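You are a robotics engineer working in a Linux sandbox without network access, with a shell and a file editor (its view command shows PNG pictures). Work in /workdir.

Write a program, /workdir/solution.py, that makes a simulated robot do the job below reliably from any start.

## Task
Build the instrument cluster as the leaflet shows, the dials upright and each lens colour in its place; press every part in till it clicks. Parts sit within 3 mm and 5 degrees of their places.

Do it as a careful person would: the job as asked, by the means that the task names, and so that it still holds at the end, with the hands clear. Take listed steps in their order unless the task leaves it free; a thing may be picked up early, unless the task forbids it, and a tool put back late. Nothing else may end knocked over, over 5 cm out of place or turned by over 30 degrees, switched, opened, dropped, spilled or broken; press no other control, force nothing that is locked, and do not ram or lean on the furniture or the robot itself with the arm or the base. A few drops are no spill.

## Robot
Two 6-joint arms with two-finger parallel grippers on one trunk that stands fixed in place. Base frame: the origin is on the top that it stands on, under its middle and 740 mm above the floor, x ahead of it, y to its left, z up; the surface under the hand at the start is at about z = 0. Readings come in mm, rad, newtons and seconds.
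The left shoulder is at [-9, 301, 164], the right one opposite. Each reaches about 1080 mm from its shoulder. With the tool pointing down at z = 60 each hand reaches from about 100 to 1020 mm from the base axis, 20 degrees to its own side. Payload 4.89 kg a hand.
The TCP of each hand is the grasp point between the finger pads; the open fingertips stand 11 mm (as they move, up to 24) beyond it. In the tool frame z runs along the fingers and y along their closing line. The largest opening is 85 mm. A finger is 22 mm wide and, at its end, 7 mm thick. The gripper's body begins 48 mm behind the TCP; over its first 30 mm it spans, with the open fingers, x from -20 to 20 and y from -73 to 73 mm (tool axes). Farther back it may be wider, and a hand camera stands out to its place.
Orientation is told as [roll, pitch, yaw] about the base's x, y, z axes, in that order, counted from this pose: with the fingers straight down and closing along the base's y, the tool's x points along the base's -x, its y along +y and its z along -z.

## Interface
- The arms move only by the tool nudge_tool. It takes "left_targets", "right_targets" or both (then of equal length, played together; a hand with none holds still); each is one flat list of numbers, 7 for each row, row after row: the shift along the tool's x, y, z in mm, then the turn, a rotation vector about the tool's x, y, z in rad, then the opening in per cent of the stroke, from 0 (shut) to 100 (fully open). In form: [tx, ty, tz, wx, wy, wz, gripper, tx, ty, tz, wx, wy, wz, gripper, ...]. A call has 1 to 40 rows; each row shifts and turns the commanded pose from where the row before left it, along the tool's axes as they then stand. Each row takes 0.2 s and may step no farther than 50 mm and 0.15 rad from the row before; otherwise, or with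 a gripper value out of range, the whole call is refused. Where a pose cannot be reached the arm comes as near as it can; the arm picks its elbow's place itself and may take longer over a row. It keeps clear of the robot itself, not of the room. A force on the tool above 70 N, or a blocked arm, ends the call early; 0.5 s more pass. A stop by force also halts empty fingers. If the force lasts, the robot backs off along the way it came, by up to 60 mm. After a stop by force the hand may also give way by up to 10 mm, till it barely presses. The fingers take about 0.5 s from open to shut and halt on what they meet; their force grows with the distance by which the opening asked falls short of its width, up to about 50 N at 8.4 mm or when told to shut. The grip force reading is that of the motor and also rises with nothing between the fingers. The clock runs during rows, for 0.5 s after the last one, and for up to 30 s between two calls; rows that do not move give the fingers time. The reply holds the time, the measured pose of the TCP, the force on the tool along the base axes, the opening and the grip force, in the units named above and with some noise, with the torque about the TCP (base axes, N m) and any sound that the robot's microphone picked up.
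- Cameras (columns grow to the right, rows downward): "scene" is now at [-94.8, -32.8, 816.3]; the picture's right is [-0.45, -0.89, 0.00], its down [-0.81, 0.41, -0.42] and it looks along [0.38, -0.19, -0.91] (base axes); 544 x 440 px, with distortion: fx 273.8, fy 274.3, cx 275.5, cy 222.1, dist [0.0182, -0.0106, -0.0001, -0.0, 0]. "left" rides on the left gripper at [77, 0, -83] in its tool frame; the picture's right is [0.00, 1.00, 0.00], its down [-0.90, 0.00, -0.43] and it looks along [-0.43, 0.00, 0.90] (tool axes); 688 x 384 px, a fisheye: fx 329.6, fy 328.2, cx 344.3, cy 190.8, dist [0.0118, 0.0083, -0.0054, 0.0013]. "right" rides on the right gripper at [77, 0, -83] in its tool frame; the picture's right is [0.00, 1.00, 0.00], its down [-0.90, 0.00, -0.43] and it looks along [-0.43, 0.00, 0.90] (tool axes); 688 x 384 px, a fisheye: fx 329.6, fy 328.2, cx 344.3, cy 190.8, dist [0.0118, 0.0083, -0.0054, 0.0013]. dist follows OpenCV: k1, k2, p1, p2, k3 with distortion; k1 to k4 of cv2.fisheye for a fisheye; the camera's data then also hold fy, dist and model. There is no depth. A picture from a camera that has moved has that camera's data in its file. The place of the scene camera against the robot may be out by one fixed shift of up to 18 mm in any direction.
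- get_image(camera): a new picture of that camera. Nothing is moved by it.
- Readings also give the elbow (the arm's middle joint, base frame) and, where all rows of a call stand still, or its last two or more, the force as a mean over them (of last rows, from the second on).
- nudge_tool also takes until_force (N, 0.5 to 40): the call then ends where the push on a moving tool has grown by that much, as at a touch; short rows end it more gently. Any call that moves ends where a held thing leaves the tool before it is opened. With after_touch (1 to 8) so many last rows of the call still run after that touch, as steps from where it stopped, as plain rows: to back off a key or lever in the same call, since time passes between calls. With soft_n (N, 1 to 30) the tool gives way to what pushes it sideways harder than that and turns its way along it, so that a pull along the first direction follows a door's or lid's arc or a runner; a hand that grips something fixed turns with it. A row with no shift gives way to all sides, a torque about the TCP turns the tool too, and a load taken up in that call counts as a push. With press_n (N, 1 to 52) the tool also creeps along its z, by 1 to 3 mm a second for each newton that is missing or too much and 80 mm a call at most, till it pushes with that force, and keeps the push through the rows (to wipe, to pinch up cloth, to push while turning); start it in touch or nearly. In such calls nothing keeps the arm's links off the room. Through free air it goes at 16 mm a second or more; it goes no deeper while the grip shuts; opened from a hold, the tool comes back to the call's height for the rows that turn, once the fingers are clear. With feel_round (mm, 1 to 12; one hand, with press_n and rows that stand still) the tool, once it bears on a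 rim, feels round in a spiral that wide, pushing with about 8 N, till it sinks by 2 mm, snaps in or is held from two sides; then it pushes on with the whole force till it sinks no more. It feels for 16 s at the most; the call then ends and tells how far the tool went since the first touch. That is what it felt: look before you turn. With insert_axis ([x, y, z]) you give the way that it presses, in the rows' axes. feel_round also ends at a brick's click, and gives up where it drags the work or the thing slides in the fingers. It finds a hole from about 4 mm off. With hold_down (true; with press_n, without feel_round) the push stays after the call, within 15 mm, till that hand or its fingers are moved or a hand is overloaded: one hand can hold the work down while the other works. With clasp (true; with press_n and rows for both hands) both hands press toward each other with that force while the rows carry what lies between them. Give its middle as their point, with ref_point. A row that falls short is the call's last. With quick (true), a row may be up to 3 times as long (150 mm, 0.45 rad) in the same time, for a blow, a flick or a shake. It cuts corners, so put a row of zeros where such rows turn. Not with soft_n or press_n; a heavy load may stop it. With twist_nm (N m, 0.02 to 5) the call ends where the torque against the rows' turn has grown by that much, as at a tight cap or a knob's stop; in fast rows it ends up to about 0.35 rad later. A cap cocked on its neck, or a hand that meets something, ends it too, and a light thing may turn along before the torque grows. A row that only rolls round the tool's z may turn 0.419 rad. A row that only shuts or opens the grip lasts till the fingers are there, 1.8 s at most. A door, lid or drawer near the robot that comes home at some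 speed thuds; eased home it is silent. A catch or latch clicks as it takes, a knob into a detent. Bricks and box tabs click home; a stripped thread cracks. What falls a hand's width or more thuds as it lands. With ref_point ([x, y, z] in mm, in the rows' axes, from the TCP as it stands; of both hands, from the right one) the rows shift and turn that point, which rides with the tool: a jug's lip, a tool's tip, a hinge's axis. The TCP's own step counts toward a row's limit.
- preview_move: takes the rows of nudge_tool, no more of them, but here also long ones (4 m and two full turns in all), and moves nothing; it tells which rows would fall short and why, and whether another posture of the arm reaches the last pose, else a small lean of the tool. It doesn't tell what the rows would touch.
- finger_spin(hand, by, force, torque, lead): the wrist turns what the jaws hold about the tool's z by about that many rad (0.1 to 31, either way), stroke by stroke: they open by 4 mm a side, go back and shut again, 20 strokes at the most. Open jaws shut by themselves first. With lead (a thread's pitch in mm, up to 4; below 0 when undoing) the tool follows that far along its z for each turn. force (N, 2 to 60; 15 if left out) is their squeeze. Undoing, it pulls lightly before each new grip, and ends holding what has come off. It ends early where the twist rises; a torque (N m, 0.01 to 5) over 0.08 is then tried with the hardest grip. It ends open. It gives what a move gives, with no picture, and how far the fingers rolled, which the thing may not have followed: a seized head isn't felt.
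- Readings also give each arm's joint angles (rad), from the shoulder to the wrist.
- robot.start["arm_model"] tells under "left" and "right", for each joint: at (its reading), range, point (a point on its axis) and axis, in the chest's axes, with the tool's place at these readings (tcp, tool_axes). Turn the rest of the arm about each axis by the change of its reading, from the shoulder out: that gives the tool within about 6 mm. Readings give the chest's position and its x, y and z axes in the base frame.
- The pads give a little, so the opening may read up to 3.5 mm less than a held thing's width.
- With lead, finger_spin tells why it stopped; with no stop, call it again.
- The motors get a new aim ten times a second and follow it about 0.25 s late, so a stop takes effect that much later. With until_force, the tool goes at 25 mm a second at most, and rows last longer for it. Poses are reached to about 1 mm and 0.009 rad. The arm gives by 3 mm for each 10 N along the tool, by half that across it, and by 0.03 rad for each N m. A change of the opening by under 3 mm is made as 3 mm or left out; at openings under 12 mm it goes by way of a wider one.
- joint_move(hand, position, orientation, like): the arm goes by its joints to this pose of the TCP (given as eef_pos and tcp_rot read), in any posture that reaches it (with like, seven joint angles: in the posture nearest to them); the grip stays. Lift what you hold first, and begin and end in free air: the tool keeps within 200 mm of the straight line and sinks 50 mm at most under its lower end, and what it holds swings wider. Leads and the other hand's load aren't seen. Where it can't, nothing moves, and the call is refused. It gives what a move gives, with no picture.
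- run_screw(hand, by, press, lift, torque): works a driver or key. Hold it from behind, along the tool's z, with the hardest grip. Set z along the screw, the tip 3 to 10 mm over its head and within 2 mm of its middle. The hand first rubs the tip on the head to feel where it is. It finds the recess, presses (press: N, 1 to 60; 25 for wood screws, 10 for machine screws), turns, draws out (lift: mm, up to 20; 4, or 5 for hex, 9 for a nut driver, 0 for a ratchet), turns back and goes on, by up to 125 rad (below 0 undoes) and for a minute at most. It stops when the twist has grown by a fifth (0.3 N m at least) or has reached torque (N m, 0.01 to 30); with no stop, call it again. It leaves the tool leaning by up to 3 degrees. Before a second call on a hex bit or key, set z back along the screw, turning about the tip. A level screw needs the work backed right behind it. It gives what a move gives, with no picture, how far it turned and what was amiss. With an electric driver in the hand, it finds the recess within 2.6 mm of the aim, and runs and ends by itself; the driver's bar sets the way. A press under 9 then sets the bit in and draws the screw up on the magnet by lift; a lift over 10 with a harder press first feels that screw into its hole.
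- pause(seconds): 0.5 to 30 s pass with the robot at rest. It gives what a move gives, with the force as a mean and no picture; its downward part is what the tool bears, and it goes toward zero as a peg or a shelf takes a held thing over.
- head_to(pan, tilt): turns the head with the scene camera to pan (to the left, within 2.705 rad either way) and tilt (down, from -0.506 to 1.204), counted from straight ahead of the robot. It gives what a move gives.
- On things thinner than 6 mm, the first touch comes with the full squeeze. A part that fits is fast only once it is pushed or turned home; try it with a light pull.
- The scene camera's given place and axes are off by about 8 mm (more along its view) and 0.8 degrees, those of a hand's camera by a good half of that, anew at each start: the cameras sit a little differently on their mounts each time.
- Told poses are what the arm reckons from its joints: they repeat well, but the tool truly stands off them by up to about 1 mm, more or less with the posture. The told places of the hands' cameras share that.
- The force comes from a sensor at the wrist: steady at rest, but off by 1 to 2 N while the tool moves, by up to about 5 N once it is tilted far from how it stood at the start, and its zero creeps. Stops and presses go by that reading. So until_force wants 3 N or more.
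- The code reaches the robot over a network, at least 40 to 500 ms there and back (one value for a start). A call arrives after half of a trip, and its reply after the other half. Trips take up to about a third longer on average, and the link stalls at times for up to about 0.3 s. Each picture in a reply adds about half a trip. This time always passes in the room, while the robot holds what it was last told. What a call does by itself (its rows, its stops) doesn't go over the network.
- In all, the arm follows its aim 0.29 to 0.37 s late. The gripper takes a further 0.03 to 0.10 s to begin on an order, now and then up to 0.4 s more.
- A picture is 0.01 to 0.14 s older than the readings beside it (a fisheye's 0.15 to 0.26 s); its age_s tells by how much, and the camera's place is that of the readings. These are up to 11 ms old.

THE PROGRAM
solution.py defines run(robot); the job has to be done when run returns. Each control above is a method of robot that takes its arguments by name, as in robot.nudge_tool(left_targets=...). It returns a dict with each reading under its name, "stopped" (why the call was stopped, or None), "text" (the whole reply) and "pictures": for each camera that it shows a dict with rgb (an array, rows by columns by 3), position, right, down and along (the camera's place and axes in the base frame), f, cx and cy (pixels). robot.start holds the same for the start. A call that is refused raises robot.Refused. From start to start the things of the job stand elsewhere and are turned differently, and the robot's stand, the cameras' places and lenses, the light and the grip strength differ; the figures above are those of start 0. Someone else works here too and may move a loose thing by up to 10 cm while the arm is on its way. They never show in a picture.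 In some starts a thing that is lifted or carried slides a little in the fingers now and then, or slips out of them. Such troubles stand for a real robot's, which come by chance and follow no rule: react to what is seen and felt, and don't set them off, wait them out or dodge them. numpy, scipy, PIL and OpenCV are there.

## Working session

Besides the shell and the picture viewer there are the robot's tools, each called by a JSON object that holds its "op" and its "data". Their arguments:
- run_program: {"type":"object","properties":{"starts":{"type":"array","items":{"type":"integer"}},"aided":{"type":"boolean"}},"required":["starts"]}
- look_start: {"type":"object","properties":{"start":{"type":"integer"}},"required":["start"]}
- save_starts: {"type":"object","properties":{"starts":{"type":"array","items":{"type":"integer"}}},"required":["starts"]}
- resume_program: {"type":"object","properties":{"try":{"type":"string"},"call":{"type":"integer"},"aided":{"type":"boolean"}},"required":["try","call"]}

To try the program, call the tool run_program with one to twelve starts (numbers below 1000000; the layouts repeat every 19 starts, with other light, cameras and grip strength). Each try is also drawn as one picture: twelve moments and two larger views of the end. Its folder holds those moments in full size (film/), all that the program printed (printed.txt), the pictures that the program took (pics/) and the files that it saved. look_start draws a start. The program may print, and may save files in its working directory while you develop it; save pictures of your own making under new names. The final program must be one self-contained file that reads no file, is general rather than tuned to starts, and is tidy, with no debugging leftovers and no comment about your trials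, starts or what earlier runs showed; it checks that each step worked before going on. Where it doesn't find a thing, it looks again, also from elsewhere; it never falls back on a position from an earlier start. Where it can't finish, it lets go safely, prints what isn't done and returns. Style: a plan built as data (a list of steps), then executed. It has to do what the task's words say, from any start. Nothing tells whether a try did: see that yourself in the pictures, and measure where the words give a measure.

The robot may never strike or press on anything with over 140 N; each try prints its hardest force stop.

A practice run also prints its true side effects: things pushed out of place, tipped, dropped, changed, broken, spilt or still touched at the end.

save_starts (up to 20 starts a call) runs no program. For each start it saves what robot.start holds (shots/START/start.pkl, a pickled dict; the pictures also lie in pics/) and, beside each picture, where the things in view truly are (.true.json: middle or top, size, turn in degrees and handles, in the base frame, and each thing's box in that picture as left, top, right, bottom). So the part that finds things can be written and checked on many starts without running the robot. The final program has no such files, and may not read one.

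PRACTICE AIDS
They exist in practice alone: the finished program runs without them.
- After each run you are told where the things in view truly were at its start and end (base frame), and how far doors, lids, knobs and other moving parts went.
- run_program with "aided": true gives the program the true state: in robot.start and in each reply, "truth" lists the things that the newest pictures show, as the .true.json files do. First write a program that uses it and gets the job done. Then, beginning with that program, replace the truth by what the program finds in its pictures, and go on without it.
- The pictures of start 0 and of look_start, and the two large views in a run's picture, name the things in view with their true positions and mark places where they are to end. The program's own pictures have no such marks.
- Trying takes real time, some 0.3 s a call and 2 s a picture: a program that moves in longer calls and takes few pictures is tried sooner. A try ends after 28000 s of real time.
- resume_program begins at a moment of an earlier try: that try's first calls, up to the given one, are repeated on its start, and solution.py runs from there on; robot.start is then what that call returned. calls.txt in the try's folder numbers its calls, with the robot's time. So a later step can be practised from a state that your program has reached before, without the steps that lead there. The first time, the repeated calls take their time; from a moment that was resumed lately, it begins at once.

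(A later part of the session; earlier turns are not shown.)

```bash
cd /workdir; cat src/d_parts.py src/e_stray.py
```

```text
# ---------------------------------------------------------------------------------------------
# The parts: how they look, what room they take and how they can be held. A part's frame has its
# origin under its middle. Its x points to the glass of a lying bulb, to twelve o'clock on a dial,
# and to the far side of housing and cover; u, v and w are a point's place in that frame.
# ---------------------------------------------------------------------------------------------

def ramp(value, none, full):
    return np.clip((value - none) / (full - none), 0.0, 1.0)


def shade(name, channels):
    """How well each pixel fits a named shade: from 0 to 1, or on an open scale for the comparatives."""
    light, cool, green = np.moveaxis(channels, -1, 0)
    shades = {
        "bench": lambda: ramp(np.hypot(cool, 1.5 * green), 0.24, 0.14),
        "wood": lambda: shade("bench", channels) * ramp(light, 0.0, 0.2),
        "grey": lambda: ramp(cool, 0.08, 0.18) * ramp(cool, 0.85, 0.7) * ramp(np.abs(green), 0.2, 0.13),
        "white": lambda: shade("grey", channels) * ramp(light, 0.0, 0.25),
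        "dark": lambda: ramp(cool, 0.08, 0.18) * ramp(np.abs(green), 0.2, 0.13) * ramp(light, 0.35, 0.1),
        "steel blue": lambda: ramp(cool, 0.55, 0.7),
        "orange": lambda: ramp(cool, -0.25, -0.45) * ramp(green, -0.25, -0.12) * ramp(light, -0.6, -0.35),
        "red": lambda: ramp(green, -0.18, -0.32) * ramp(cool, 0.1, -0.1),
        "green": lambda: ramp(green, 0.3, 0.45),
        "blue": lambda: ramp(cool, 0.9, 1.15),
        "cooler": lambda: cool,
        "warmer": lambda: -np.exp(cool),
        "greener": lambda: green,
        "redder": lambda: -np.exp(green + cool / 2),
        "lighter": lambda: 0.3 * light,
        "darker": lambda: -0.3 * np.exp(light),
        "paler": lambda: cool + 0.3 * light,
    }
    return 1 - shade(name[4:], channels) if name.startswith("not ") else shades[name]()


@dataclass
class Rim:
    """An edge that shows in pictures: inside it, the shade named as contrast is stronger."""
    places: np.ndarray
    normals: np.ndarray
    profile: list
    contrast: str

    def outline(self, eye):
        """The points of the profile, (outward, height), that stand out farthest for an eye in the part's frame."""
        out, height = np.array(self.profile, float).T
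        ahead = ((self.places - eye[:2]) * self.normals).sum(1)[:, None] + out
        best = np.argmax(np.arctan2(ahead, eye[2] - height), 1)
        return np.column_stack([self.places + self.normals * out[best, None], height[best]])


def circle(count):
    angles = np.arange(count) * 2 * np.pi / count
    return np.column_stack([np.cos(angles), np.sin(angles)])


def round_rim(middle, profile, contrast, count=36, hole=False):
    sign = -1 if hole else 1
    return Rim(np.tile(middle, (count, 1)), sign * circle(count), [(sign * r, z) for r, z in profile], contrast)


def straight_rim(corners, profile, contrast, spacing=6.0):
    """A rim along corners that run anticlockwise."""
    places, normals = [], []
    for a, b in zip(np.array(corners[:-1], float), np.array(corners[1:], float)):
        length = np.linalg.norm(b - a)
        count, margin = max(3, int(length / spacing)), min(3.0, 0.25 * length) / length
        places.append(a + np.linspace(margin, 1 - margin, count)[:, None] * (b - a))
        normals.append(np.tile([b[1] - a[1], a[0] - b[0]], (count, 1)) / length)
    return Rim(np.vstack(places), np.vstack(normals), profile, contrast)


def box(u, v, near, far, half):
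    """Signed distance from a rectangle that is symmetric in v."""
    along, across = np.maximum(near - u, u - far), np.abs(v) - half
    return np.where((along > 0) & (across > 0), np.hypot(along, across), np.maximum(along, across))


def band(distance, low, high):
    return (distance >= low) & (distance <= high)


def ring(low, high):
    return lambda u, v: band(np.hypot(u, v), low, high)


def prisms(w, *layers):
    """Distance from upright bodies, each given as (distance from its outline, height)."""
    return np.min([np.hypot(np.maximum(outline, 0), np.maximum(w - top, 0)) for outline, top in layers], 0)


@dataclass(eq=False)
class Grip:
    """The tool's pose in the part's frame. A grip that does not fit serves only to move the part.

    With drag, the fingertips stand on top of the part, to push it home or to draw it along by that much."""
    hold: np.ndarray
    width: float
    lean: float
    fits: bool
    edge: bool = False
    drag: np.ndarray = None


def grips(middle, width, tip, yaws, leans, fits=False, edge=False, rise=5.0):
    """Grips about a point of the part, with the pads' lowest corners at the height tip.

    Leaning pads end higher than that at the point itself, by rise at the most. With edge, the
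    point lies near a side of the pads, which leaves more room on that side."""
    found = []
    for yaw, lean in itertools.product(yaws, leans):
        axes, low_side = attitude(yaw, lean), -1 if lean < 0 else 1
        most = rise / np.tan(abs(lean) + 1e-9)
        aheads = [3.5 - 3 * abs(lean), PAD_WIDTH - 3.5] if edge else [min(PAD_WIDTH / 2 * np.cos(lean), most)]
        for ahead in (ahead for ahead in aheads if ahead <= most):
            corner = np.r_[middle, tip] + low_side * ahead * heading(yaw)
            hold = pose(corner - axes @ [-low_side * PAD_WIDTH / 2, 0, fingertip(width)], axes)
            found.append(Grip(hold, width, lean, fits, edge))
    return found


@dataclass(eq=False)
class Kind:
    """Patches (shade, region) find a part in a picture flattened at level; rims then place it exactly.

    Top tells where the fingertips can stand on it: over which point, how far over it and how far apart.
    A round part, stood upright, has a profile of (radius, height, how clearly that edge shows within the outline);
    waist is the middle of its widest section."""
    name: str
    height: float
    outline: np.ndarray
    solid: callable
    patches: list
    rims: list
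    level: float
    cell: float = 1.5
    turns: int = 1
    strictness: float = 1.0
    needle: float = None
    grips: list = field(default_factory=list)
    top: tuple = None
    blocks: list = None
    profile: list = None
    waist: tuple = None
    upright: np.ndarray = field(default_factory=lambda: np.eye(4))

    def radius(self):
        return np.linalg.norm(self.outline, axis=1).max()

    def skin(self):
        """Points on a round part."""
        rings = [np.insert(radius * circle(24), 2, height, 1) for radius, height, _ in self.profile]
        return carry(inverse(self.upright), np.vstack(rings))

    def shape(self):
        """Small balls round the part's sides and under it."""
        corners = np.vstack([self.outline, self.outline[:1]])
        return np.vstack([balls([*a * scale, w], [*b * scale, w], 0.5, 12) for a, b in zip(corners, corners[1:])
                          for scale, w in ((1, 0), (1, self.height), (0.6, 0))])


ANY_YAW = np.radians(np.arange(-180, 180, 15))
ENDWISE, CROSSWISE = np.array([0, np.pi]), np.array([-np.pi / 2, np.pi / 2])
LEANS = (0, 0.15, -0.15, 0.3, -0.3, 0.45, -0.45, 0.6, -0.6, 0.8)
FINE_LEANS = LEANS + (0.07, -0.07, 0.23, -0.23, 0.38, -0.38)
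SOCKETS = [(-31.0, 32.0 * k) for k in (2, 1, 0, -1, -2)]
LEFT_WELL, RIGHT_WELL = (16.0, 35.0), (16.0, -42.0)
WEB = (16.0, -6.35)
CASE = [(54, -57), (54, 57), (30.5, 79.8), (-39, 83.8), (-52, 74), (-52, -74), (-39, -83.8), (30.5, -79.8), (54, -57)]
TAPER = 0.0575


def case(u, v):
    """Signed distance from the outline that housing and cover share."""
    return np.max([((u - a[0]) * (b[1] - a[1]) - (v - a[1]) * (b[0] - a[0])) / np.hypot(b[0] - a[0], b[1] - a[1])
                   for a, b in zip(CASE, CASE[1:])], 0)


def to_sockets(u, v):
    return np.min([np.hypot(u - a, v - b) for a, b in SOCKETS], 0)


def to_windows(u, v):
    return np.minimum(np.hypot(u - LEFT_WELL[0], v - LEFT_WELL[1]) - 26, np.hypot(u - RIGHT_WELL[0], v - RIGHT_WELL[1]) - 21)


def lens_kind(colour, contrast):
    return Kind(colour + " lens", 16, 11 * circle(12), lambda u, v, w: prisms(w, (np.hypot(u, v) - 11, 16)),
                [(colour, ring(0, 9)), ("not " + colour, ring(17, 20)), ("not " + colour, ring(14, 17))],
                [round_rim((0, 0), [(11, 5.5), (11, 12), (9.5, 15)], contrast)], level=12, top=((0, 0, 0), 16, 0),
                profile=[(0, 5.5, 0), (6.6, 5.5, 0.2), (6.6, 0, 1), (8.2, 0, 0.2), (8.2, 5.5, 0.1), (11, 5.5, 0.2), (11, 13, 0.2), (0, 16, 0)],
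                waist=(0, 0, 10),
                grips=grips((0, 0), 22, 6.5, ANY_YAW, LEANS[:5], fits=True) + grips((0, 0), 22, 2.5, ANY_YAW, LEANS[3:])
                + grips((0, 0), 22, 8, ANY_YAW, FINE_LEANS, edge=True))


def dial_kind(name, radius, needle):
    beside_key = (ENDWISE[:, None] + np.radians(np.arange(-50, 51, 12.5))).ravel()
    return Kind(name, 26, (radius + 1) * circle(20),
                lambda u, v, w: prisms(w, (np.hypot(u, v) - radius, 26), (box(u, v, 0, radius + 4, 4), 22)),
                [("white", ring(0, radius - 6)), ("white", ring(radius - 5, radius - 2)),
                 ("not white", ring(radius + 1.5, radius + 4))],
                [round_rim((0, 0), [(radius + 0.4, 25.3)], "paler", 48)], level=26, needle=needle,
                top=((0, 0, 0), 26, 2 * radius - 18),
                profile=[(0, 0, 0), (radius, 0, 1), (radius, 26, 1), (0, 26, 0)], waist=(0, 0, 13),
                grips=grips((0, 0), 2 * radius, 14, beside_key, LEANS[:3], fits=True)
                + grips((0, 0), 2 * radius, 8, beside_key, LEANS) + grips((0, 0), 2 * radius, 17, beside_key, LEANS))


def bezel_kind(name, radius):
    return Kind(name, 14, radius * circle(20), lambda u, v, w: prisms(w, (np.hypot(u, v) - radius, 14)),
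                [("grey", ring(radius - 4.5, radius - 1)), ("not grey", ring(radius + 2, radius + 5)),
                 ("not white", ring(0, radius - 15))],
                [round_rim((0, 0), [(radius + 0.1, 11.5)], "cooler", 48)], level=13, top=((0, 0, 0), 14, 2 * radius - 12),
                profile=[(radius - r, w, 1) for r, w in ((5.5, 0), (3.5, 0), (3.5, 6), (0, 6), (0, 12.5), (5.5, 14))], waist=(0, 0, 9),
                grips=grips((0, 0), 2 * radius, 7, ANY_YAW, LEANS[:3], fits=True) + grips((0, 0), 2 * radius, 2.5, ANY_YAW, LEANS[3:]))


def bulb_kind():
    """A bulb lies on its side, so it is taken with the hand leaning far over its glass."""
    def plan(u, v):
        return np.minimum(box(u, v, -5, 12, 6), box(u, v, -12, 0, 4.4))

    def flank(first, last, radius):
        profile = [(radius * a, 6 + radius * b) for a, b in circle(24)]
        return [straight_rim(line, profile, "cooler", 1.5) for line in ([(first, 0), (last, 0)], [(last, 0), (first, 0)])]

    upright = pose([6, 0, 12], about_y(-np.pi / 2))
    low = functools.partial(grips, rise=2.0)
    collar = straight_rim([(-1, -3), (-1, 3)], [(0, 11.8)], "cooler", 1.0)
    pin_end = straight_rim([(-12, 2.5), (-12, -2.5)], [(0, 3), (0, 9)], "cooler", 1.0)
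    return Kind("bulb", 12, np.array([(12, -6), (12, 6), (-12, 6), (-12, -6)], float),
                lambda u, v, w: np.hypot(np.maximum(np.abs(u) - 12, 0), np.maximum(np.hypot(v, w - 6) - 6, 0)),
                [("white", lambda u, v: box(u, v, 0, 10, 4.5) <= 0), ("grey", lambda u, v: box(u, v, -10.5, 0, 3) <= 0),
                 ("not grey", lambda u, v: band(plan(u, v), 2.5, 5))],
                flank(-3, 12, 6) + flank(-12, -5, 3.9) + [collar, pin_end], level=6, cell=1.2, turns=16,
                grips=low((4.2, 0), 12, 1.2, [0], [1.05], fits=True)
                + low((0, 0), 24, 1.5, CROSSWISE, LEANS) + low((0, 0), 24, 1.5, CROSSWISE, FINE_LEANS, edge=True)
                + low((5, 0), 12, 1.5, ENDWISE, LEANS) + low((8, 0), 12, 1.5, ENDWISE, FINE_LEANS, edge=True)
                + low((2, 0), 12, 1.5, ENDWISE, FINE_LEANS, edge=True) + low((-9, 0), 10.5, 1.5, ENDWISE, FINE_LEANS, edge=True),
                top=((6, 0, 6), 6, 0), upright=upright, waist=(4, 0, 6),
                profile=[(0, 0, 0), (4.2, 0, 0.3), (4.2, 7, 0.2), (6, 7, 0.3), (6, 11, 0.4), (6, 23, 0.2), (0, 24, 0)])


BULB = bulb_kind()
SPEEDOMETER = dial_kind("speedometer", 27.5, needle=np.radians(125))
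FUEL_GAUGE = dial_kind("fuel gauge", 22.5, needle=np.radians(65.5))
LARGE_BEZEL, SMALL_BEZEL = bezel_kind("large bezel", 29), bezel_kind("small bezel", 24)
ORANGE_LENS, GREEN_LENS = lens_kind("orange", "warmer"), lens_kind("green", "greener")
BLUE_LENS, RED_LENS = lens_kind("blue", "cooler"), lens_kind("red", "redder")
COVER = Kind(
    "cover", 40, np.array(CASE[:-1], float),
    lambda u, v, w: prisms(w, (np.maximum(case(u, v), -to_windows(u, v)), 25.5), (box(u, v, 46, 55, 60), 40)),
    [("dark", lambda u, v: (case(u, v) < -4) & (to_windows(u, v) > 3) & (to_sockets(u, v) > 11) & (u > -42)),
     ("not dark", lambda u, v: to_windows(u, v) < -5), ("not dark", lambda u, v: band(case(u, v), 12, 18)),
     ("dark", lambda u, v: band(to_windows(u, v), 2, 7))],
    [round_rim(LEFT_WELL, [(25.7, 24.5)], "cooler", hole=True),
     round_rim(RIGHT_WELL, [(20.7, 24.5)], "cooler", hole=True),
     straight_rim(CASE[1:], [(0, 0), (0, 24.5)], "cooler")], level=25, cell=4.0, turns=72, strictness=0.5,
    top=((*WEB, 0), 25, 0),
    grips=grips(WEB, 35.5, 20.5, ENDWISE, [0], fits=True) + grips(WEB, 35.5, 14, ENDWISE, LEANS)
    + grips((-29.8, 35), 44.4, 14, CROSSWISE, LEANS) + grips((-27, -42), 50.1, 14, CROSSWISE, LEANS)
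    + grips((18, 69.5), 22, 14, ENDWISE - TAPER, LEANS) + grips((17.6, -70.2), 20.7, 14, ENDWISE + TAPER, LEANS))
HOUSING = Kind(
    "housing", 27, np.array([(54, -58), (54, 58), (42, 69), (42, 102), (-42, 102), (-42, 82), (-52, 74),
                             (-52, -74), (-42, -82), (-42, -102), (42, -102), (42, -69)], float),
    lambda u, v, w: prisms(w, (box(u, v, -42, 42, 102), 10), (np.hypot(np.abs(u) - 34.3, np.abs(v) - 94.5) - 4, 14),
                           (np.maximum(case(u, v), -7 - case(u, v)), 22), (np.abs(case(u, v) + 5) - 2, 26),
                           (case(u, v), 16), (to_sockets(u, v) - 8, 27), (np.abs(to_windows(u, v) - 3.8) - 1.5, 23.5)),
    [("white", lambda u, v: (case(u, v) < -4) & (to_sockets(u, v) > 12)), ("not white", lambda u, v: to_sockets(u, v) < 7),
     ("not white", lambda u, v: band(case(u, v), 6, 12)), ("steel blue", lambda u, v: (np.abs(u) < 26) & band(np.abs(v), 90, 99))],
    [straight_rim(side, [(0.5, 9.2), (0.5, 21.7), (-4, 26)], "cooler") for side in (CASE[:2], CASE[4:6])]
    + [round_rim(middle, [(7.85, 15.6), (7.85, 26.7)], "darker", 16) for middle in SOCKETS]
    + [straight_rim([(42 * s, 86 * s), (42 * s, 102 * s), (-42 * s, 102 * s), (-42 * s, 86 * s)], [(-0.3, 0), (-0.3, 9.2)], "cooler")
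       for s in (1, -1)], level=22, cell=3.0, turns=72,
    blocks=[(np.array(CASE[:-1], float), 24), (np.array([(42.0, -102), (42, 102), (-42, 102), (-42, -102)]), 10)])
RACK = Kind(
    "rack", 16, np.array([(11, -100), (11, 100), (-11, 100), (-11, -100)], float),
    lambda u, v, w: prisms(w, (box(u, v, -11, 11, 100), 16)),
    [("wood", lambda u, v: box(u, v, -10, 10, 95) <= 0), ("not wood", lambda u, v: band(box(u, v, -11, 11, 95), 2, 8))],
    [straight_rim([(11 * s, -88 * s), (11 * s, 88 * s)], [(0, 15)], "lighter") for s in (1, -1)]
    + [round_rim((0, 0), [(4.8, 15)], "lighter", 16, hole=True)], level=15, cell=2.0, turns=72)
LOOSE_KINDS = [COVER, SPEEDOMETER, FUEL_GAUGE, LARGE_BEZEL, SMALL_BEZEL, ORANGE_LENS, GREEN_LENS, BLUE_LENS, RED_LENS, BULB]


# ---------------------------------------------------------------------------------------------
# Finding a part that has fallen: it may lie anywhere, and any way up
# ---------------------------------------------------------------------------------------------

SLANTS, CHANCE = np.arange(8) * np.pi / 8, 0.3


@dataclass
class Sighting:
    """A picture with known parts masked out, and perhaps an earlier one from the same place."""
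    view: View
    before: View = None

    def change(self, grid, height):
        """How surely each cell shows something new, and how well it is seen."""
        colours, clear = self.view.flatten(grid, height)
        (low, seen), (high, _) = (self.before.altered(channels=spread(self.before.channels, None)).flatten(grid, height)
                                  for spread in (cv2.erode, cv2.dilate))
        change = np.linalg.norm((colours - np.clip(colours, low, high)) * [0.5, 1, 1], axis=-1)
        steepness = unit(self.view.place - grid.points(height))[..., 2]
        return ramp(change, 0.05, 0.15) * shade("not bench", colours), clear * seen * ramp(steepness, 0.5, 0.8)

    def edges(self, grid, place):
        """For each slant and cell: above 0 on a new edge that runs so, below 0 off it, and 0 where that cannot be told."""
        def strengths(view):
            colours, clear = view.flatten(grid, place[2])
            colours = cv2.GaussianBlur(np.tanh(colours * np.float32([0.5, 1, 1])) * np.float32([2, 1, 1]), (0, 0), 1.0)
            pixel = np.linalg.norm(view.place - place) / view.focal[0] / grid.cell
            along_x, along_y = np.gradient(colours * np.float32(pixel), axis=(0, 1))
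            slopes = np.array([np.linalg.norm(along_y * np.cos(slant) - along_x * np.sin(slant), axis=-1) for slant in SLANTS], np.float32)
            crest = ndimage.maximum_filter(slopes.max(0), 2 * round(2 * pixel) + 1) + 1e-9
            return np.maximum(slopes - 0.5 * np.roll(slopes, 4, 0), 0) ** 2 / crest / (crest + 0.02), clear

        new, telling = strengths(self.view)
        if self.before:
            old, seen = strengths(self.before)
            telling = telling * seen * ramp(old, 0.5, 0.15)
        return (new - CHANCE) * telling


def new_places(kind, sightings, bench):
    """Where the pictures agree best on something new of the kind's size; clearest first."""
    grid, strengths = Grid((-60, -820), (620, 240), 3.0), []
    heights = bench.floor + kind.height / 2 + np.arange(0, 50, 12)
    for height in heights:
        changes, weights = np.moveaxis([sighting.change(grid, height) for sighting in sightings], 1, 0)
        agreement = (changes * weights).sum(0) / (weights.sum(0) + 0.5)
        strengths.append(ndimage.gaussian_filter(agreement ** 2, 0.6 * kind.radius / grid.cell))
    strength, level = np.max(strengths, 0), np.argmax(strengths, 0)
    peaks = np.argwhere((strength > 0.03) & (strength == ndimage.maximum_filter(strength, 11)))
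    places = [np.r_[grid.place(peak), heights[level[peak]], strength[peak]] for peak in sorted(map(tuple, peaks), key=lambda peak: -strength[peak])]
    return [place for place in places if bench.heights[tuple(MAP.index(place))] < 65]


@functools.lru_cache(None)
def round_contours(kind, slope):
    """Points, tangents and weights of the edges that an upright round part shows to an eye that leans toward x."""
    edges, (across, aside, toward) = [], about_y(slope).T
    for (radius, low, weight), (next_radius, high, _) in zip(kind.profile, kind.profile[1:]):
        edges += [(x * radius, y * radius, low, -y, x, 0, weight) for x, y in circle(24) if radius]
        if radius == next_radius and high > low:
            heights = np.linspace(low, high, int(6 * (high - low) / radius) + 3)[1:-1]
            edges += [(0, side * radius, height, 0, 0, 1, weight) for side in (-1, 1) for height in heights]
    points, tangents, weights = np.split(np.array(edges), [3, 6], 1)
    picture, section = np.column_stack([across, aside]), np.float32(kind.profile)[:, :2].copy()
    outline = cv2.convexHull(np.float32(points @ picture))
    outer = [cv2.pointPolygonTest(outline, tuple(point), True) < 0.6 for point in points @ picture]
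    seen = [all(cv2.pointPolygonTest(section, (np.hypot(x, y), z), True) < 0.3 for x, y, z in ray)
            for ray in points[:, None] + np.arange(1.0, 2 * kind.radius, 1.5)[:, None] * toward]
    weights = np.where(outer, 1, weights[:, 0]) * np.linalg.norm(tangents @ picture, axis=1)
    return points[seen], tangents[seen], weights[seen]


def turned_over(kind, tilt):
    """The part's frame when it is turned about its y, told from the lowest level under its middle."""
    axes = about_y(tilt)
    return pose([-kind.height / 2 * axes[0, 2], 0, -(kind.skin @ axes[2]).min()], axes) if tilt else np.eye(4)


def toppled(kind, tilt):
    """The kind of thing that a part is while it lies tilted."""
    if not tilt:
        return kind
    own = turned_over(kind, tilt)
    skin, waist, half = carry(own, kind.skin), carry(own, kind.waist), kind.height / 2

    def solid(u, v, w):
        u, v, w = carry(inverse(own), np.column_stack([u, v, w])).T
        return kind.solid(u, v, half + np.abs(w - half))

    holds = [grip for aside, depth, lean in itertools.product((-3, 0, 3), (4, 9), (0, 0.3, -0.3, 0.55, -0.55, 0.8, 1.05))
             for grip in grips((waist[0] + aside, 0), np.ptp(skin[:, 1]), max(waist[2] - depth, 1.5), ENDWISE, [lean], lean > 1)]
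    return Kind(kind.name, skin[:, 2].max(), cv2.convexHull(np.float32(skin[:, :2]))[:, 0], solid, [], [], 0, grips=holds)


@dataclass
class Stray:
    """A part's middle and axes, and how well the pictures bear that out."""
    kind: Kind
    middle: np.ndarray
    axes: np.ndarray
    score: float = 0.0

    @property
    def frame(self):
        return pose(self.middle - self.kind.height / 2 * self.axes[:, 2], self.axes)

    @property
    def axis(self):
        """Of a round part, toward the end that belongs on top; of the cover, its x."""
        return self.axes @ self.kind.upright[2, :3] if self.kind.profile else self.axes[:, 0]

    @property
    def tilt(self):
        """Its turn about its y from how it should lie; a little counts as none."""
        tilt = np.arccos(np.clip(self.axis[2], -1, 1)) - np.arccos(self.kind.upright[2, 2])
        return tilt if self.kind.profile and abs(tilt) > 0.25 else 0.0

    def contours(self, eye):
        """Points, tangents and weights of the edges that it shows to an eye."""
        frame = self.frame @ inverse(self.kind.upright)
        eye = carry(inverse(frame), eye)
        if self.kind.profile:
            frame = frame @ pose(0, about_z(np.arctan2(eye[1], eye[0])))
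            points, tangents, weights = round_contours(self.kind, round(np.arccos(unit(eye)[2]), 1))
        else:
            points = np.vstack([rim.outline(eye) for rim in self.kind.rims])
            tangents, weights = np.vstack([rim.normals for rim in self.kind.rims]) @ [[0, 1, 0], [-1, 0, 0]], np.ones(len(points))
        return carry(frame, points), tangents @ frame[:3, :3].T, weights

    def telltale(self, views):
        """Above 0 if a dial's needle or a lens's dark mouth shows at the end where it should, below 0 if it is missing."""
        def mouth(view):
            rim, hollow = (view.sample(view.project(carry(self.frame, radius * circle(36) @ np.eye(2, 3)))[None])[0][0, :, 0]
                           for radius in (7.4, 5.0))
            return np.median(rim - hollow)

        facing = [(view, unit(view.place - self.middle) @ self.axis) for view in views]
        signs = ([needle(view, self)[1] / 0.04 for view, cosine in facing if cosine > 0.5] if self.kind.needle else
                 [mouth(view) / 0.08 for view, cosine in facing if cosine < -0.5])
        return np.median(signs) - 1 if signs else 0.0

    def parts(self):
        """The stray as a part in a level frame; in several, if its heading makes no difference."""
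        kind, own, yaw = toppled(self.kind, self.tilt), turned_over(self.kind, self.tilt), np.arctan2(self.axis[1], self.axis[0])
        if self.kind.needle and not self.tilt:
            yaw = np.arctan2(self.axes[1, 0], self.axes[0, 0])
        place = self.middle - carry(own, self.kind.height / 2 * UP)[2] * UP
        return [Part(kind, pose(place, about_z(yaw + turn)), 1.0) for turn in (ANY_YAW[12:] if self.tilt and abs(self.axis[2]) > 0.97 else [0])]


def fit_stray(kind, place, sightings):
    """Try a part every way up round a place, ever more finely, until its edges lie on the new ones in the pictures."""
    grid = Grid.around(place, 2 * kind.radius + 35, max(0.5, kind.radius / 70))
    sightings = [sighting for sighting in sightings if unit(sighting.view.place - place)[2] > 0.6
                 and sighting.view.flatten(Grid.around(place, kind.radius, 4.0), place[2])[1].mean() > 0.4]
    sightings = sorted(sightings, key=lambda sighting: np.linalg.norm(sighting.view.place - place))[:10]
    if len(sightings) < 2:
        return None
    edges = np.array([sighting.edges(grid, place) for sighting in sightings], np.float32)
    strides = [edges.shape[3], 1]

    def moved(stray, turn, shifts, fits):
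        """The stray turned so, and shifted to where it fits best."""
        stray, totals, count = replace(stray, axes=stray.axes @ Rotation.from_rotvec(turn).as_matrix()), 0.0, 0.0
        for sighting, fit in zip(sightings, fits):
            eye = sighting.view.place
            points, tangents, weights = stray.contours(eye)
            here, ahead, middles, middle = (eye[:2] + (p - eye)[..., :2] * (place[2] - eye[2]) / (p - eye)[..., 2:]
                                            for p in (points, points + 0.1 * tangents, stray.middle + shifts, stray.middle))
            slants = np.rint(np.arctan2(*(ahead - here).T[::-1]) / SLANTS[1]).astype(int) % len(SLANTS)
            cells = (slants * fit[0].size + grid.index(here) @ strides)[:, None] + np.rint((middles - middle) / grid.cell).astype(int) @ strides
            totals, count = totals + np.float32(weights) @ fit.take(cells, mode="clip"), count + weights.sum()
        return replace(stray, middle=stray.middle + shifts[totals.argmax()], score=totals.max() / np.sqrt(count))

    attitudes = [about_z(yaw) @ about_y(tilt) @ kind.upright[:3, :3] for tilt in np.radians(range(0, 181, 18) if kind.profile else [0])
                 for yaw in np.linspace(0, 2 * np.pi, int(1 + 19 * np.sin(tilt)) if kind.profile else 72, endpoint=False)]
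    nudges = np.array(list(itertools.product((-1, 0, 1), (-1, 0, 1), (0,) if kind.profile else (-1, 0, 1)))) @ kind.upright[:3, :3]
    best, coarse, nudges = [Stray(kind, place, axes) for axes in attitudes], min(kind.radius / 8, 4.0), nudges * min(1, 30 / kind.radius)
    for step, reach, turns, keep in ((coarse, 6, np.zeros((1, 3)), 16), (coarse / 2, 2, 0.15 * nudges, 8),
                                     (0.7, 2, 0.08 * nudges, 4), (0.5, 2, 0.04 * nudges, 1)):
        slack = 2 * round(0.6 * step / grid.cell - 0.2) + 1
        fits, shifts = ndimage.maximum_filter(edges, (1, 1, slack, slack)), step * np.mgrid[(slice(-reach, reach + 1),) * 3].reshape(3, -1).T
        rated = sorted((moved(stray, turn, shifts, fits) for stray in best for turn in turns), key=lambda stray: -stray.score)
        best = []
        for stray in rated:
            if len(best) < keep and all(stray.axis @ other.axis < 0.9 for other in best):
                best.append(stray)
    stray, views = best[0], [sighting.view for sighting in sightings]
    if kind.needle or kind in LENS_ROW:
        stray = max(stray, replace(stray, axes=stray.axes @ about_y(np.pi)), key=lambda either: either.telltale(views))
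    if kind.needle:
        stray.axes = stray.axes @ about_z(max((needle(view, stray) for view in views), key=lambda found: found[1])[0] - kind.needle)
    return stray
```

```bash
cd /workdir; cat src/e_find.py src/f_bench.py src/g_plan.py
```

```text
# ---------------------------------------------------------------------------------------------
# Finding parts in pictures
# ---------------------------------------------------------------------------------------------

@dataclass(eq=False)
class Part:
    kind: Kind
    frame: np.ndarray
    score: float = 0.0

    @property
    def place(self):
        return self.frame[:3, 3]

    @property
    def yaw(self):
        return np.arctan2(self.frame[1, 0], self.frame[0, 0])

    def distance(self, points):
        return self.kind.solid(*carry(inverse(self.frame), points).T)

    def overlaps(self, other):
        small, large = sorted((self, other), key=lambda part: part.kind.radius)
        middle = carry(inverse(large.frame), small.place)[:2]
        return cv2.pointPolygonTest(np.float32(large.kind.outline), tuple(middle), True) > -0.4 * small.kind.radius


def apart(first, second):
    """Distance between two places, seen from above."""
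    return np.hypot(first[0] - second[0], first[1] - second[1])


def candidates(view, kind, middle, half, floor=0.0, least=0.3):
    """Where the picture looks like this kind of part, within a square on the bench; best first."""
    margin = kind.radius + 12
    grid = Grid.around(middle, half + margin, kind.cell)
    channels, clear = view.flatten(grid, floor + kind.level)
    maps = [np.where(clear, shade(name, channels), 0.5).astype(np.float32) for name, _ in kind.patches]
    steps = np.arange(-int(margin / kind.cell), int(margin / kind.cell) + 1) * kind.cell
    x, y = np.meshgrid(steps, steps, indexing="ij")
    best, best_yaw = np.zeros(clear.shape), np.zeros(clear.shape)
    for yaw in np.arange(kind.turns) * 2 * np.pi / kind.turns:
        u, v = x * np.cos(yaw) + y * np.sin(yaw), y * np.cos(yaw) - x * np.sin(yaw)
        score = np.ones(clear.shape)
        for fits, (_, region) in zip(maps, kind.patches):
            kernel = region(u, v).astype(np.float32)
            score *= cv2.filter2D(fits, -1, kernel / kernel.sum())
        best_yaw[score > best] = yaw
        best = np.maximum(best, score)
    found = []
    peaks = np.argwhere((best > least) & (best == ndimage.maximum_filter(best, 5)))
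    for peak in sorted(map(tuple, peaks), key=lambda index: -best[index]):
        place = np.r_[grid.place(peak), floor]
        if np.abs(place[:2] - middle[:2]).max() <= half and all(apart(place, o.place) > 1.2 * kind.radius for o in found):
            found.append(Part(kind, pose(place, about_z(best_yaw[peak])), best[peak]))
    return found


def trace(view, part, span):
    """Seek the part's rims within span pixels of where they should show.

    Gives the rim points in the part's frame, the pixels found, the normals in the picture, and
    the number of points that were in view."""
    eye = carry(inverse(part.frame), view.place)
    rims = part.kind.rims
    points = np.vstack([rim.outline(eye) for rim in rims])
    tangents = np.vstack([rim.normals for rim in rims]) @ [[0, 1, 0], [-1, 0, 0]]
    contrasts = np.concatenate([[rim.contrast] * len(rim.places) for rim in rims])
    pixels = view.project(carry(part.frame, points))
    along = view.project(carry(part.frame, points + 0.1 * tangents)) - pixels
    along /= np.linalg.norm(along, axis=1, keepdims=True)
    normals = along @ [[0, 1], [-1, 0]]
    offsets = np.arange(-span - 2, span + 2.01, 0.25)
    lines = pixels[:, None] + offsets[:, None] * normals[:, None]
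    samples = [view.sample(lines + k * along[:, None]) for k in (-1, 0, 1)]
    channels, profiles = np.mean([sample[0] for sample in samples], 0), np.zeros(lines.shape[:2])
    for name in set(contrasts):
        profiles[contrasts == name] = shade(name, channels[contrasts == name])
    fall = -4 * ndimage.gaussian_filter1d(profiles, 2.5, axis=1, order=1)[:, 8:-8]
    peak = fall.argmax(1)
    in_view = samples[1][1].all(1)
    good = in_view & (peak > 0) & (peak < fall.shape[1] - 1) & (fall.max(1) > 0.025)
    before, top, after = (fall[good, peak[good] + k] for k in (-1, 0, 1))
    offset = offsets[8 + peak[good]] + 0.125 * (before - after) / np.minimum(before - 2 * top + after, -1e-9)
    return points[good], pixels[good] + offset[:, None] * normals[good], normals[good], in_view.sum()


def refine(part, views, spans=(5, 3, 2), calibrate=False):
    """Fit the part's place and turn to its rims; with calibrate also its height and the camera's mount.

    Gives the share of the rim in view that lies where it should."""
    camera, share = views[0].camera, 0.0
    for span in spans:
        traces = [trace(view, part, span) for view in views]
        if sum(len(points) for points, *_ in traces) < 10:
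            return 0.0
        frame, mount = part.frame, camera.mount

        def misses(x):
            """The unknowns: blur's swelling of the outline, x, y and turn; then height and mount."""
            part.frame = pose(frame[:3, 3] + [x[1], x[2], x[4] if calibrate else 0.0],
                              frame[:3, :3] @ about_z(x[3] / 50 if part.kind.turns > 1 else 0.0))
            if calibrate:
                camera.mount = mount + x[5:] * [1, 1, 1, 0.005, 0.005, 0.005]
            return np.concatenate([((view.project(carry(part.frame, points)) - pixels) * normals).sum(1) + 0.3 * x[0]
                                   for view, (points, pixels, normals, _) in zip(views, traces)] + [0.3 * x[:1], 0.03 * x[1:]])

        solved = least_squares(misses, np.zeros(11 if calibrate else 4), loss="soft_l1" if span > 3 else "cauchy",
                               f_scale=0.6, max_nfev=15)
        share = (np.abs(misses(solved.x)[:-len(solved.x)]) < 1.2).sum() / sum(found[3] for found in traces)
    return share


def needle(view, dial):
    """The heading of the red needle in a dial's frame, and how clearly it stands out."""
    rays = circle(360)[:, None] * np.linspace(0.2, 0.7, 14)[:, None] * dial.kind.radius
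    channels, clear = view.sample(view.project(carry(dial.frame, np.insert(rays, 2, 26.0, 2))))
    redness = channels @ [0, -0.5, -1]
    redness = ndimage.gaussian_filter1d(((redness - np.median(redness)) * clear).mean(1), 1.5, mode="wrap")
    near = redness.argmax() + np.arange(-12, 13)
    weights = np.maximum(redness[near % 360] - 0.4 * redness.max(), 1e-9)
    return np.radians(near @ weights / weights.sum()), redness.max()


def recognise(view, kind, middle, half, floor):
    """The parts of a kind that lie on the bench within a square, exactly placed; best first."""
    parts = []
    steeply_seen = [part for part in candidates(view, kind, middle, half, floor)
                    if apart(part.place, view.place) < 1.25 * (view.place[2] - floor)]
    for part in steeply_seen[:8]:
        first_span = max(5, round(1700 / np.linalg.norm(part.place - view.place)))
        part.score = (part.score * refine(part, [view], (first_span, 4, 3, 2))) ** kind.strictness
        around, clear = view.sample(view.project(part.place + (circle(48) * (kind.radius + 10)) @ np.eye(2, 3))[None])
        on_bench = shade("bench", around[clear]).sum() > 0.3 * clear.sum()
        if kind.needle:
            angle, redness = needle(view, part)
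            part.frame = pose(part.place, about_z(angle - kind.needle))
            part.score *= ramp(redness, 0.02, 0.05)
        if on_bench and part.score > 0.4:
            parts.append(part)
    return sorted(parts, key=lambda part: -part.score)


def is_gone(view, part):
    """Whether the picture shows bare bench where the part was."""
    u, v = np.mgrid[-1:1:21j, -1:1:21j] * part.kind.radius
    inside = part.kind.patches[0][1](u, v)
    points = np.column_stack([u[inside], v[inside], np.full(inside.sum(), part.kind.level)])
    channels, clear = view.sample(view.project(carry(part.frame, points))[None])
    return clear.mean() > 0.5 and shade("bench", channels[clear]).mean() > 0.85


# ---------------------------------------------------------------------------------------------
# What is on the bench, and how much room it leaves
# ---------------------------------------------------------------------------------------------

MAP = Grid((-120, -860), (780, 300), 5.0)
LEAFLET_SLOPE = 1.6
SURE = 0.6


def margined(radii):
    return radii + 0.6 * np.clip(radii - 5, 0, 12)


class Bench:
    """Fixed things (housing, rack, parts put in), loose parts, and the rest as nameless clutter.

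    Hints are doubtful sightings: worth a closer look if no sure one is left, but no obstacles."""

    def __init__(self):
        self.floor, self.fixed, self.loose, self.hints = 0.0, [], [], []
        self.heights = self.clutter = None

    def notice(self, views, middle=None, half=300.0):
        """Bring the loose parts up to date round a place, or else under each picture's camera; give those seen."""
        views = [view.without(self.fixed[:1]) for view in views]
        seen = [(part.score - apart(part.place, view.place) / 1500, part)
                for view, kind in itertools.product(views, LOOSE_KINDS)
                for part in recognise(view, kind, view.place + [40, 0, 0] if middle is None else middle, half, self.floor)]
        old = [(part.score - 0.1, part) for part in self.loose + self.hints
               if not any(new.kind is part.kind and new.score > SURE and new.overlaps(part) for _, new in seen)]
        kept = []
        for _, part in sorted(seen + old, key=lambda pair: -pair[0] - (pair[1].score > SURE)):
            if not any(part.overlaps(other) for other in self.fixed + kept) and not any(is_gone(view, part) for view in views):
                kept.append(part)
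        self.loose, self.hints = [part for part in kept if part.score > SURE], [part for part in kept if part.score <= SURE]
        if self.clutter is not None:
            self.heap_up(self.heights * ~self.shadow([0, 0, 1e6]))
        return [part for _, part in seen if part in self.loose]

    def best(self, kind):
        return max((part for part in self.loose + self.hints if part.kind is kind), key=lambda part: part.score, default=None)

    def forget(self, part):
        self.loose, self.hints = ([other for other in parts if other is not part] for parts in (self.loose, self.hints))

    def shadow(self, eye):
        """Mask of the map's cells that known things hide from an eye."""
        mask = np.zeros(MAP.points().shape[:2], np.uint8)
        for part in self.fixed + self.loose:
            rays = carry(part.frame, part.kind.shape[:, :3]) - eye
            cells = MAP.index(eye + rays * (self.floor - eye[2]) / rays[:, 2:])
            cv2.fillConvexPoly(mask, cv2.convexHull(np.int32(cells[:, ::-1])), 1)
        return ndimage.binary_dilation(mask, iterations=2)

    def map_clutter(self, views):
        """Whatever is neither bench nor known is taken for a heap; wide paper at the back for a leaflet."""
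        bare = strange = paper = np.zeros(MAP.points().shape[:2], bool)
        for view in views:
            channels, clear = view.flatten(MAP, self.floor)
            unknown = clear & ~self.shadow(view.place)
            bare = bare | clear & (shade("bench", channels) > 0.5)
            strange, paper = strange | unknown, paper | unknown & (shade("grey", channels) > 0.5)
        strange = ndimage.binary_opening(strange & ~bare, np.ones((2, 2)))
        heaps = np.minimum(strange * 10 + 1.6 * ndimage.distance_transform_edt(strange, MAP.cell), 60)
        behind = MAP.points()[..., 0] > self.fixed[0].place[0] + 100
        leaflets = np.maximum.accumulate(ndimage.binary_opening(paper & strange & behind, np.ones((2, 12))), 0)
        self.heap_up(np.clip(LEAFLET_SLOPE * MAP.cell * np.cumsum(leaflets, 0), heaps, 290))

    def heap_up(self, heights):
        if not np.array_equal(heights, self.heights):
            solid = heights[..., None] > np.arange(0, 400, MAP.cell)
            self.heights, self.clutter = heights, ndimage.distance_transform_edt(~solid, MAP.cell) - MAP.cell / 2

    def distance(self, points, but=None):
        """How far each point is from the nearest thing but one, exact up to some 60 mm."""
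        cells = (points - [*MAP.low, self.floor]) / MAP.cell
        result = ndimage.map_coordinates(self.clutter, cells.T, order=1, mode="nearest")
        for part in self.fixed + self.loose:
            near = np.linalg.norm(points - part.place, axis=1) < part.kind.radius + 70
            if near.any() and part is not but:
                result[near] = np.minimum(result[near], part.distance(points[near]))
        return result

    def room(self, shape, but=None):
        """The least room round a set of balls. Fingertips may come near the bench; large balls keep a margin."""
        return (np.minimum(self.distance(shape[:, :3], but), shape[:, 2] - self.floor + 4.5) - margined(shape[:, 3])).min()


# ---------------------------------------------------------------------------------------------
# The plan, as the leaflet shows it, and the choice of grips and ways
# ---------------------------------------------------------------------------------------------

@dataclass(eq=False)
class Step:
    """One part to put in: the leaflet's picture, the place in the housing's frame, the underside's height, the push."""
    picture: int
    kind: Kind
    where: str
    place: tuple
    height: float
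    push: float
    keyed: bool = False
    hover: float = 15.0
    hides: bool = False


LENS_ROW = [ORANGE_LENS, GREEN_LENS, BLUE_LENS, RED_LENS, ORANGE_LENS]
PLAN = [
    *(Step(1, BULB, f"socket {n + 1}", SOCKETS[n], 20.0, 42) for n in (4, 3, 2, 1, 0)),
    Step(2, SPEEDOMETER, "the left well", LEFT_WELL, 15.5, 48, keyed=True),
    Step(2, FUEL_GAUGE, "the right well", RIGHT_WELL, 15.5, 48, keyed=True),
    Step(3, COVER, "the housing", (0, 0), 21.5, 48, keyed=True, hover=30, hides=True),
    Step(4, LARGE_BEZEL, "the left window", LEFT_WELL, 43.5, 45),
    Step(4, SMALL_BEZEL, "the right window", RIGHT_WELL, 43.5, 45),
    *(Step(5, LENS_ROW[n], f"hole {n + 1}", SOCKETS[n], 42.5, 35) for n in (1, 3, 0, 2, 4)),
]
AMPLE_ROOM, AMPLE_FREEDOM, SURE_FREEDOM = 5.0, 40.0, 32.0
GIVE = 16.0
TAKING, LETTING_GO = (5, 8, 14), (4, 7, 11)


@dataclass(eq=False)
class Stance:
    """A grip on a part: the tool's pose, its way up, the fingers' opening, their room and the arm's own freedom."""
    part: Part
    grip: Grip
    tool: np.ndarray
    way_up: np.ndarray
    opening: float
    room: float
    freedom: float
    score: float

    def above(self, height):
        return shifted(self.tool, height * self.way_up)

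    @property
    def lookout(self):
        """From where the camera sees the part."""
        return shifted(self.above(45), -25 * self.tool[:3, 2])


def load_shape(kind, grip):
    return placed(inverse(grip.hold), kind.shape)


def righted(kind, tilt, grip):
    """The least tilt to which a held stray can be turned and still be set down, and the grip as it is then."""
    inside = inverse(turned_over(kind, tilt)) @ grip.hold
    for left in np.linspace(0, tilt, 21):
        hold = turned_over(kind, left) @ inside
        hand = placed(hold, gripper_shape(grip.width + LETTING_GO[-1]))
        if -hold[2, 2] > 0.45 and (hand[:, 2] - margined(hand[:, 3])).min() > 1:
            break
    return left, Grip(hold, grip.width, 0.0, False)


class Planner:
    def __init__(self, linkage, bench):
        self.linkage, self.bench, self.tried, self.rested = linkage, bench, [], []

    def stance(self, part, grip, gapes=TAKING, give=0.0):
        """Rate a grip on a part, with the best of the openings; None if the arm cannot stand so.

        To push, the arm must be free to aim lower than it stands, by as much as it gives."""
        gapes, but = (gapes, None) if grip.drag is None else ((0,), part)
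        tool, shape = part.frame @ grip.hold, gripper_shape(grip.width + gapes[-1])
        freedom = min(self.linkage.room(shifted(tool, -give * UP), shape), AMPLE_FREEDOM)
        if freedom <= 0 or self.bench.room(self.linkage.links(tool)[1]) < 3:
            return None
        for way_up in (UP, tool[:3, 2] / tool[2, 2]):
            higher = self.linkage.room(shifted(tool, 45 * way_up), shape)
            if higher > min(freedom - 1, 10):
                break
        freedom = min(freedom, higher)
        if freedom <= 0:
            return None
        room, gape = max((min(self.bench.room(placed(tool, gripper_shape(grip.width + gape)), but),
                              gape / 2 or AMPLE_ROOM, AMPLE_ROOM), gape) for gape in gapes)
        failures = sum(other.grip.width == grip.width and np.linalg.norm(other.tool[:3, 3] - tool[:3, 3]) < 10
                       and np.linalg.norm(turn_between(other.tool, tool)) < 0.3 for other in self.tried)
        score = (room + freedom / 10 - 3 * abs(grip.lean) - 2 * grip.edge - 4 * failures
                 - 0.1 * abs(self.linkage.posture(tool)[5]))
        return Stance(part, grip, tool, way_up, grip.width + gape, room, freedom, score)

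    def ranked(self, pairs, gapes=TAKING, give=0.0):
        stances = (self.stance(part, grip, gapes, give) for part, grip in pairs)
        return sorted((stance for stance in stances if stance and stance.room > -0.5), key=lambda stance: -stance.score)

    def picks(self, part, fits):
        return self.ranked((part, grip) for grip in part.kind.grips if grip.fits == fits)

    def presses(self, part, leans=LEANS[:5], give=GIVE):
        """Stances with the fingertips on top of a part."""
        point, height, opening = part.kind.top
        top = inverse(part.frame) @ pose(carry(part.frame, point) + height * UP)
        return self.ranked([(part, replace(grip, hold=top @ grip.hold, drag=np.zeros(3)))
                            for grip in grips((0, 0), opening, 0, ANY_YAW, leans, rise=0.01)], give=give)

    def drags(self, part):
        """Stances to draw a hemmed-in part to where the fingers have room; a bulb slides only endwise."""
        stances, outline = self.presses(part, LEANS, 0.0), carry(part.frame, part.kind.shape[:, :3])
        least = min(self.bench.distance(outline, part).min(), 2) - 1.5
        for length, yaw in itertools.product((20, 40, 70), ENDWISE if part.kind is BULB else ANY_YAW[::2]):
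            drag = length * heading(part.yaw + yaw)
            if self.bench.distance(np.linspace(outline, outline + drag, 8).reshape(-1, 3), part).min() < least:
                continue
            frame, part.frame = part.frame, shifted(part.frame, drag)
            roomy = any(stance.room > 3 and stance.freedom > 20 for stance in self.picks(part, False))
            ends = [self.stance(part, stance.grip) for stance in stances[:12]] if roomy else []
            part.frame = frame
            for stance in [stance for stance, end in zip(stances, ends) if end and end.room > 2][:3]:
                yield replace(stance, grip=replace(stance.grip, drag=drag))

    def seats(self, step, grip):
        """The stances in which a part, held so, is home; best first."""
        frames = [self.bench.fixed[0].frame @ pose([*step.place, step.height], about_z(yaw)) @ step.kind.upright
                  for yaw in ([0.0] if step.keyed else ANY_YAW)]
        return self.ranked([(Part(step.kind, frame), grip) for frame in frames], LETTING_GO, GIVE)

    def takes(self, step, part):
        """Stances to take a part in: first those that serve to put it in, the cramped ones last."""
        def serves(stance):
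            return not stance.grip.fits or any(seat.room > 0.3 and seat.freedom > SURE_FREEDOM
                                               for seat in self.seats(step, stance.grip))

        direct = self.picks(part, True)
        best = [stance for stance in direct if stance.room >= 2.4 and not self.tried]
        yield from filter(serves, best)
        others = sorted((stance for stance in direct + self.picks(part, False) if stance not in best),
                        key=lambda stance: -stance.score - stance.grip.fits)
        good = [stance for stance in others if stance.room >= 1.2 and stance.score > 0][:12]
        yield from filter(serves, good)
        yield from itertools.islice(self.drags(part), 9)
        yield from filter(serves, (stance for stance in others if stance not in good))

    def rescues(self, stray, parts):
        """Stances to take a stray in; the farther it can then be righted, the better."""
        def worth(stance):
            left = abs(righted(stray.kind, stray.tilt, stance.grip)[0]) if stray.tilt else 0
            return stance.score - 6 * left - 2 * (left > 0) - 10 * (stance.room < 1.2)

        return sorted(self.ranked((part, grip) for part in parts for grip in part.kind.grips), key=worth, reverse=True)

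    def rests(self, kind, grip, near):
        """Stances to lay a held part down in, where it can be taken again with a grip that fits."""
        spots = Grid((140, -600), (460, 100), 20.0).points(self.bench.floor).reshape(-1, 3)
        free = self.bench.distance(spots + 3 * UP) - min(kind.radius, 55)
        reach = np.linalg.norm((spots - self.linkage.shoulder)[:, :2], axis=1)
        cost = 0.15 * np.maximum(340 - reach, 0) + 0.03 * np.linalg.norm(spots - near, axis=1) - np.minimum(free, 45)
        cost += 25 * (cdist(spots, np.reshape(self.rested, (-1, 3))) < 70).sum(1)
        for index in (index for index in np.argsort(cost) if free[index] > 6):
            parts = [Part(kind, pose(spots[index], about_z(yaw)), 1.0) for yaw in ANY_YAW[::2]]
            parts = [part for part in parts if self.bench.distance(carry(part.frame, kind.shape[:, :3])).min() > 6]
            for stance in self.ranked([(part, grip) for part in parts], LETTING_GO):
                again = (self.stance(stance.part, other, (14,)) for other in kind.grips if other.fits)
                if stance.room > 3 and any(other and other.room > 4 and other.freedom > SURE_FREEDOM for other in again):
                    yield stance

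    def ways(self, start, goal, shape, loaded):
        """Ways up, across and down to the goal that keep clear of everything; the lowest first.

        A load follows the lie of the land, so that it has not far to fall."""
        def underside(tool):
            ends = placed(tool, shape)
            return (ends[:, 2] - ends[:, 3]).min() - self.bench.floor

        def raised(tool, height):
            return shifted(tool, (height - underside(tool)) * UP)

        def stretched(tool):
            return self.linkage.tool(np.maximum(self.linkage.posture(tool), [-np.inf, 300] + [-np.inf] * 4))

        def clear(tool):
            return (self.bench.room(np.vstack([placed(tool, shape), self.linkage.links(tool)[1]])) > 8
                    and self.linkage.room(tool, shape) > 0)

        ramps = -25 * np.maximum(np.abs(np.arange(-8, 9)) - 1, 0)
        for roundabout, least in itertools.product((False, True), (18 if loaded else 40, 60, 120)):
            corners = [start, stretched(start), stretched(goal), goal] if roundabout else [start, goal]
            track = [start] + [tool for ends in zip(corners, corners[1:]) for tool in self.linkage.swing(*ends)]
            lows = [max(least, 0 if loaded and 0 < k < len(track) - 1 else underside(tool)) for k, tool in enumerate(track)]
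            heights = [next((low + more for more in (0, 8, 18, 28, 40, 55, 80, 130) if clear(raised(tool, low + more))), low)
                       for tool, low in zip(track, lows)]
            way = list(map(raised, track, ndimage.grey_dilation(np.array(heights, float), structure=ramps, mode="nearest")))
            if all(map(clear, way)):
                yield [way[0], *way, way[-1], goal]
```

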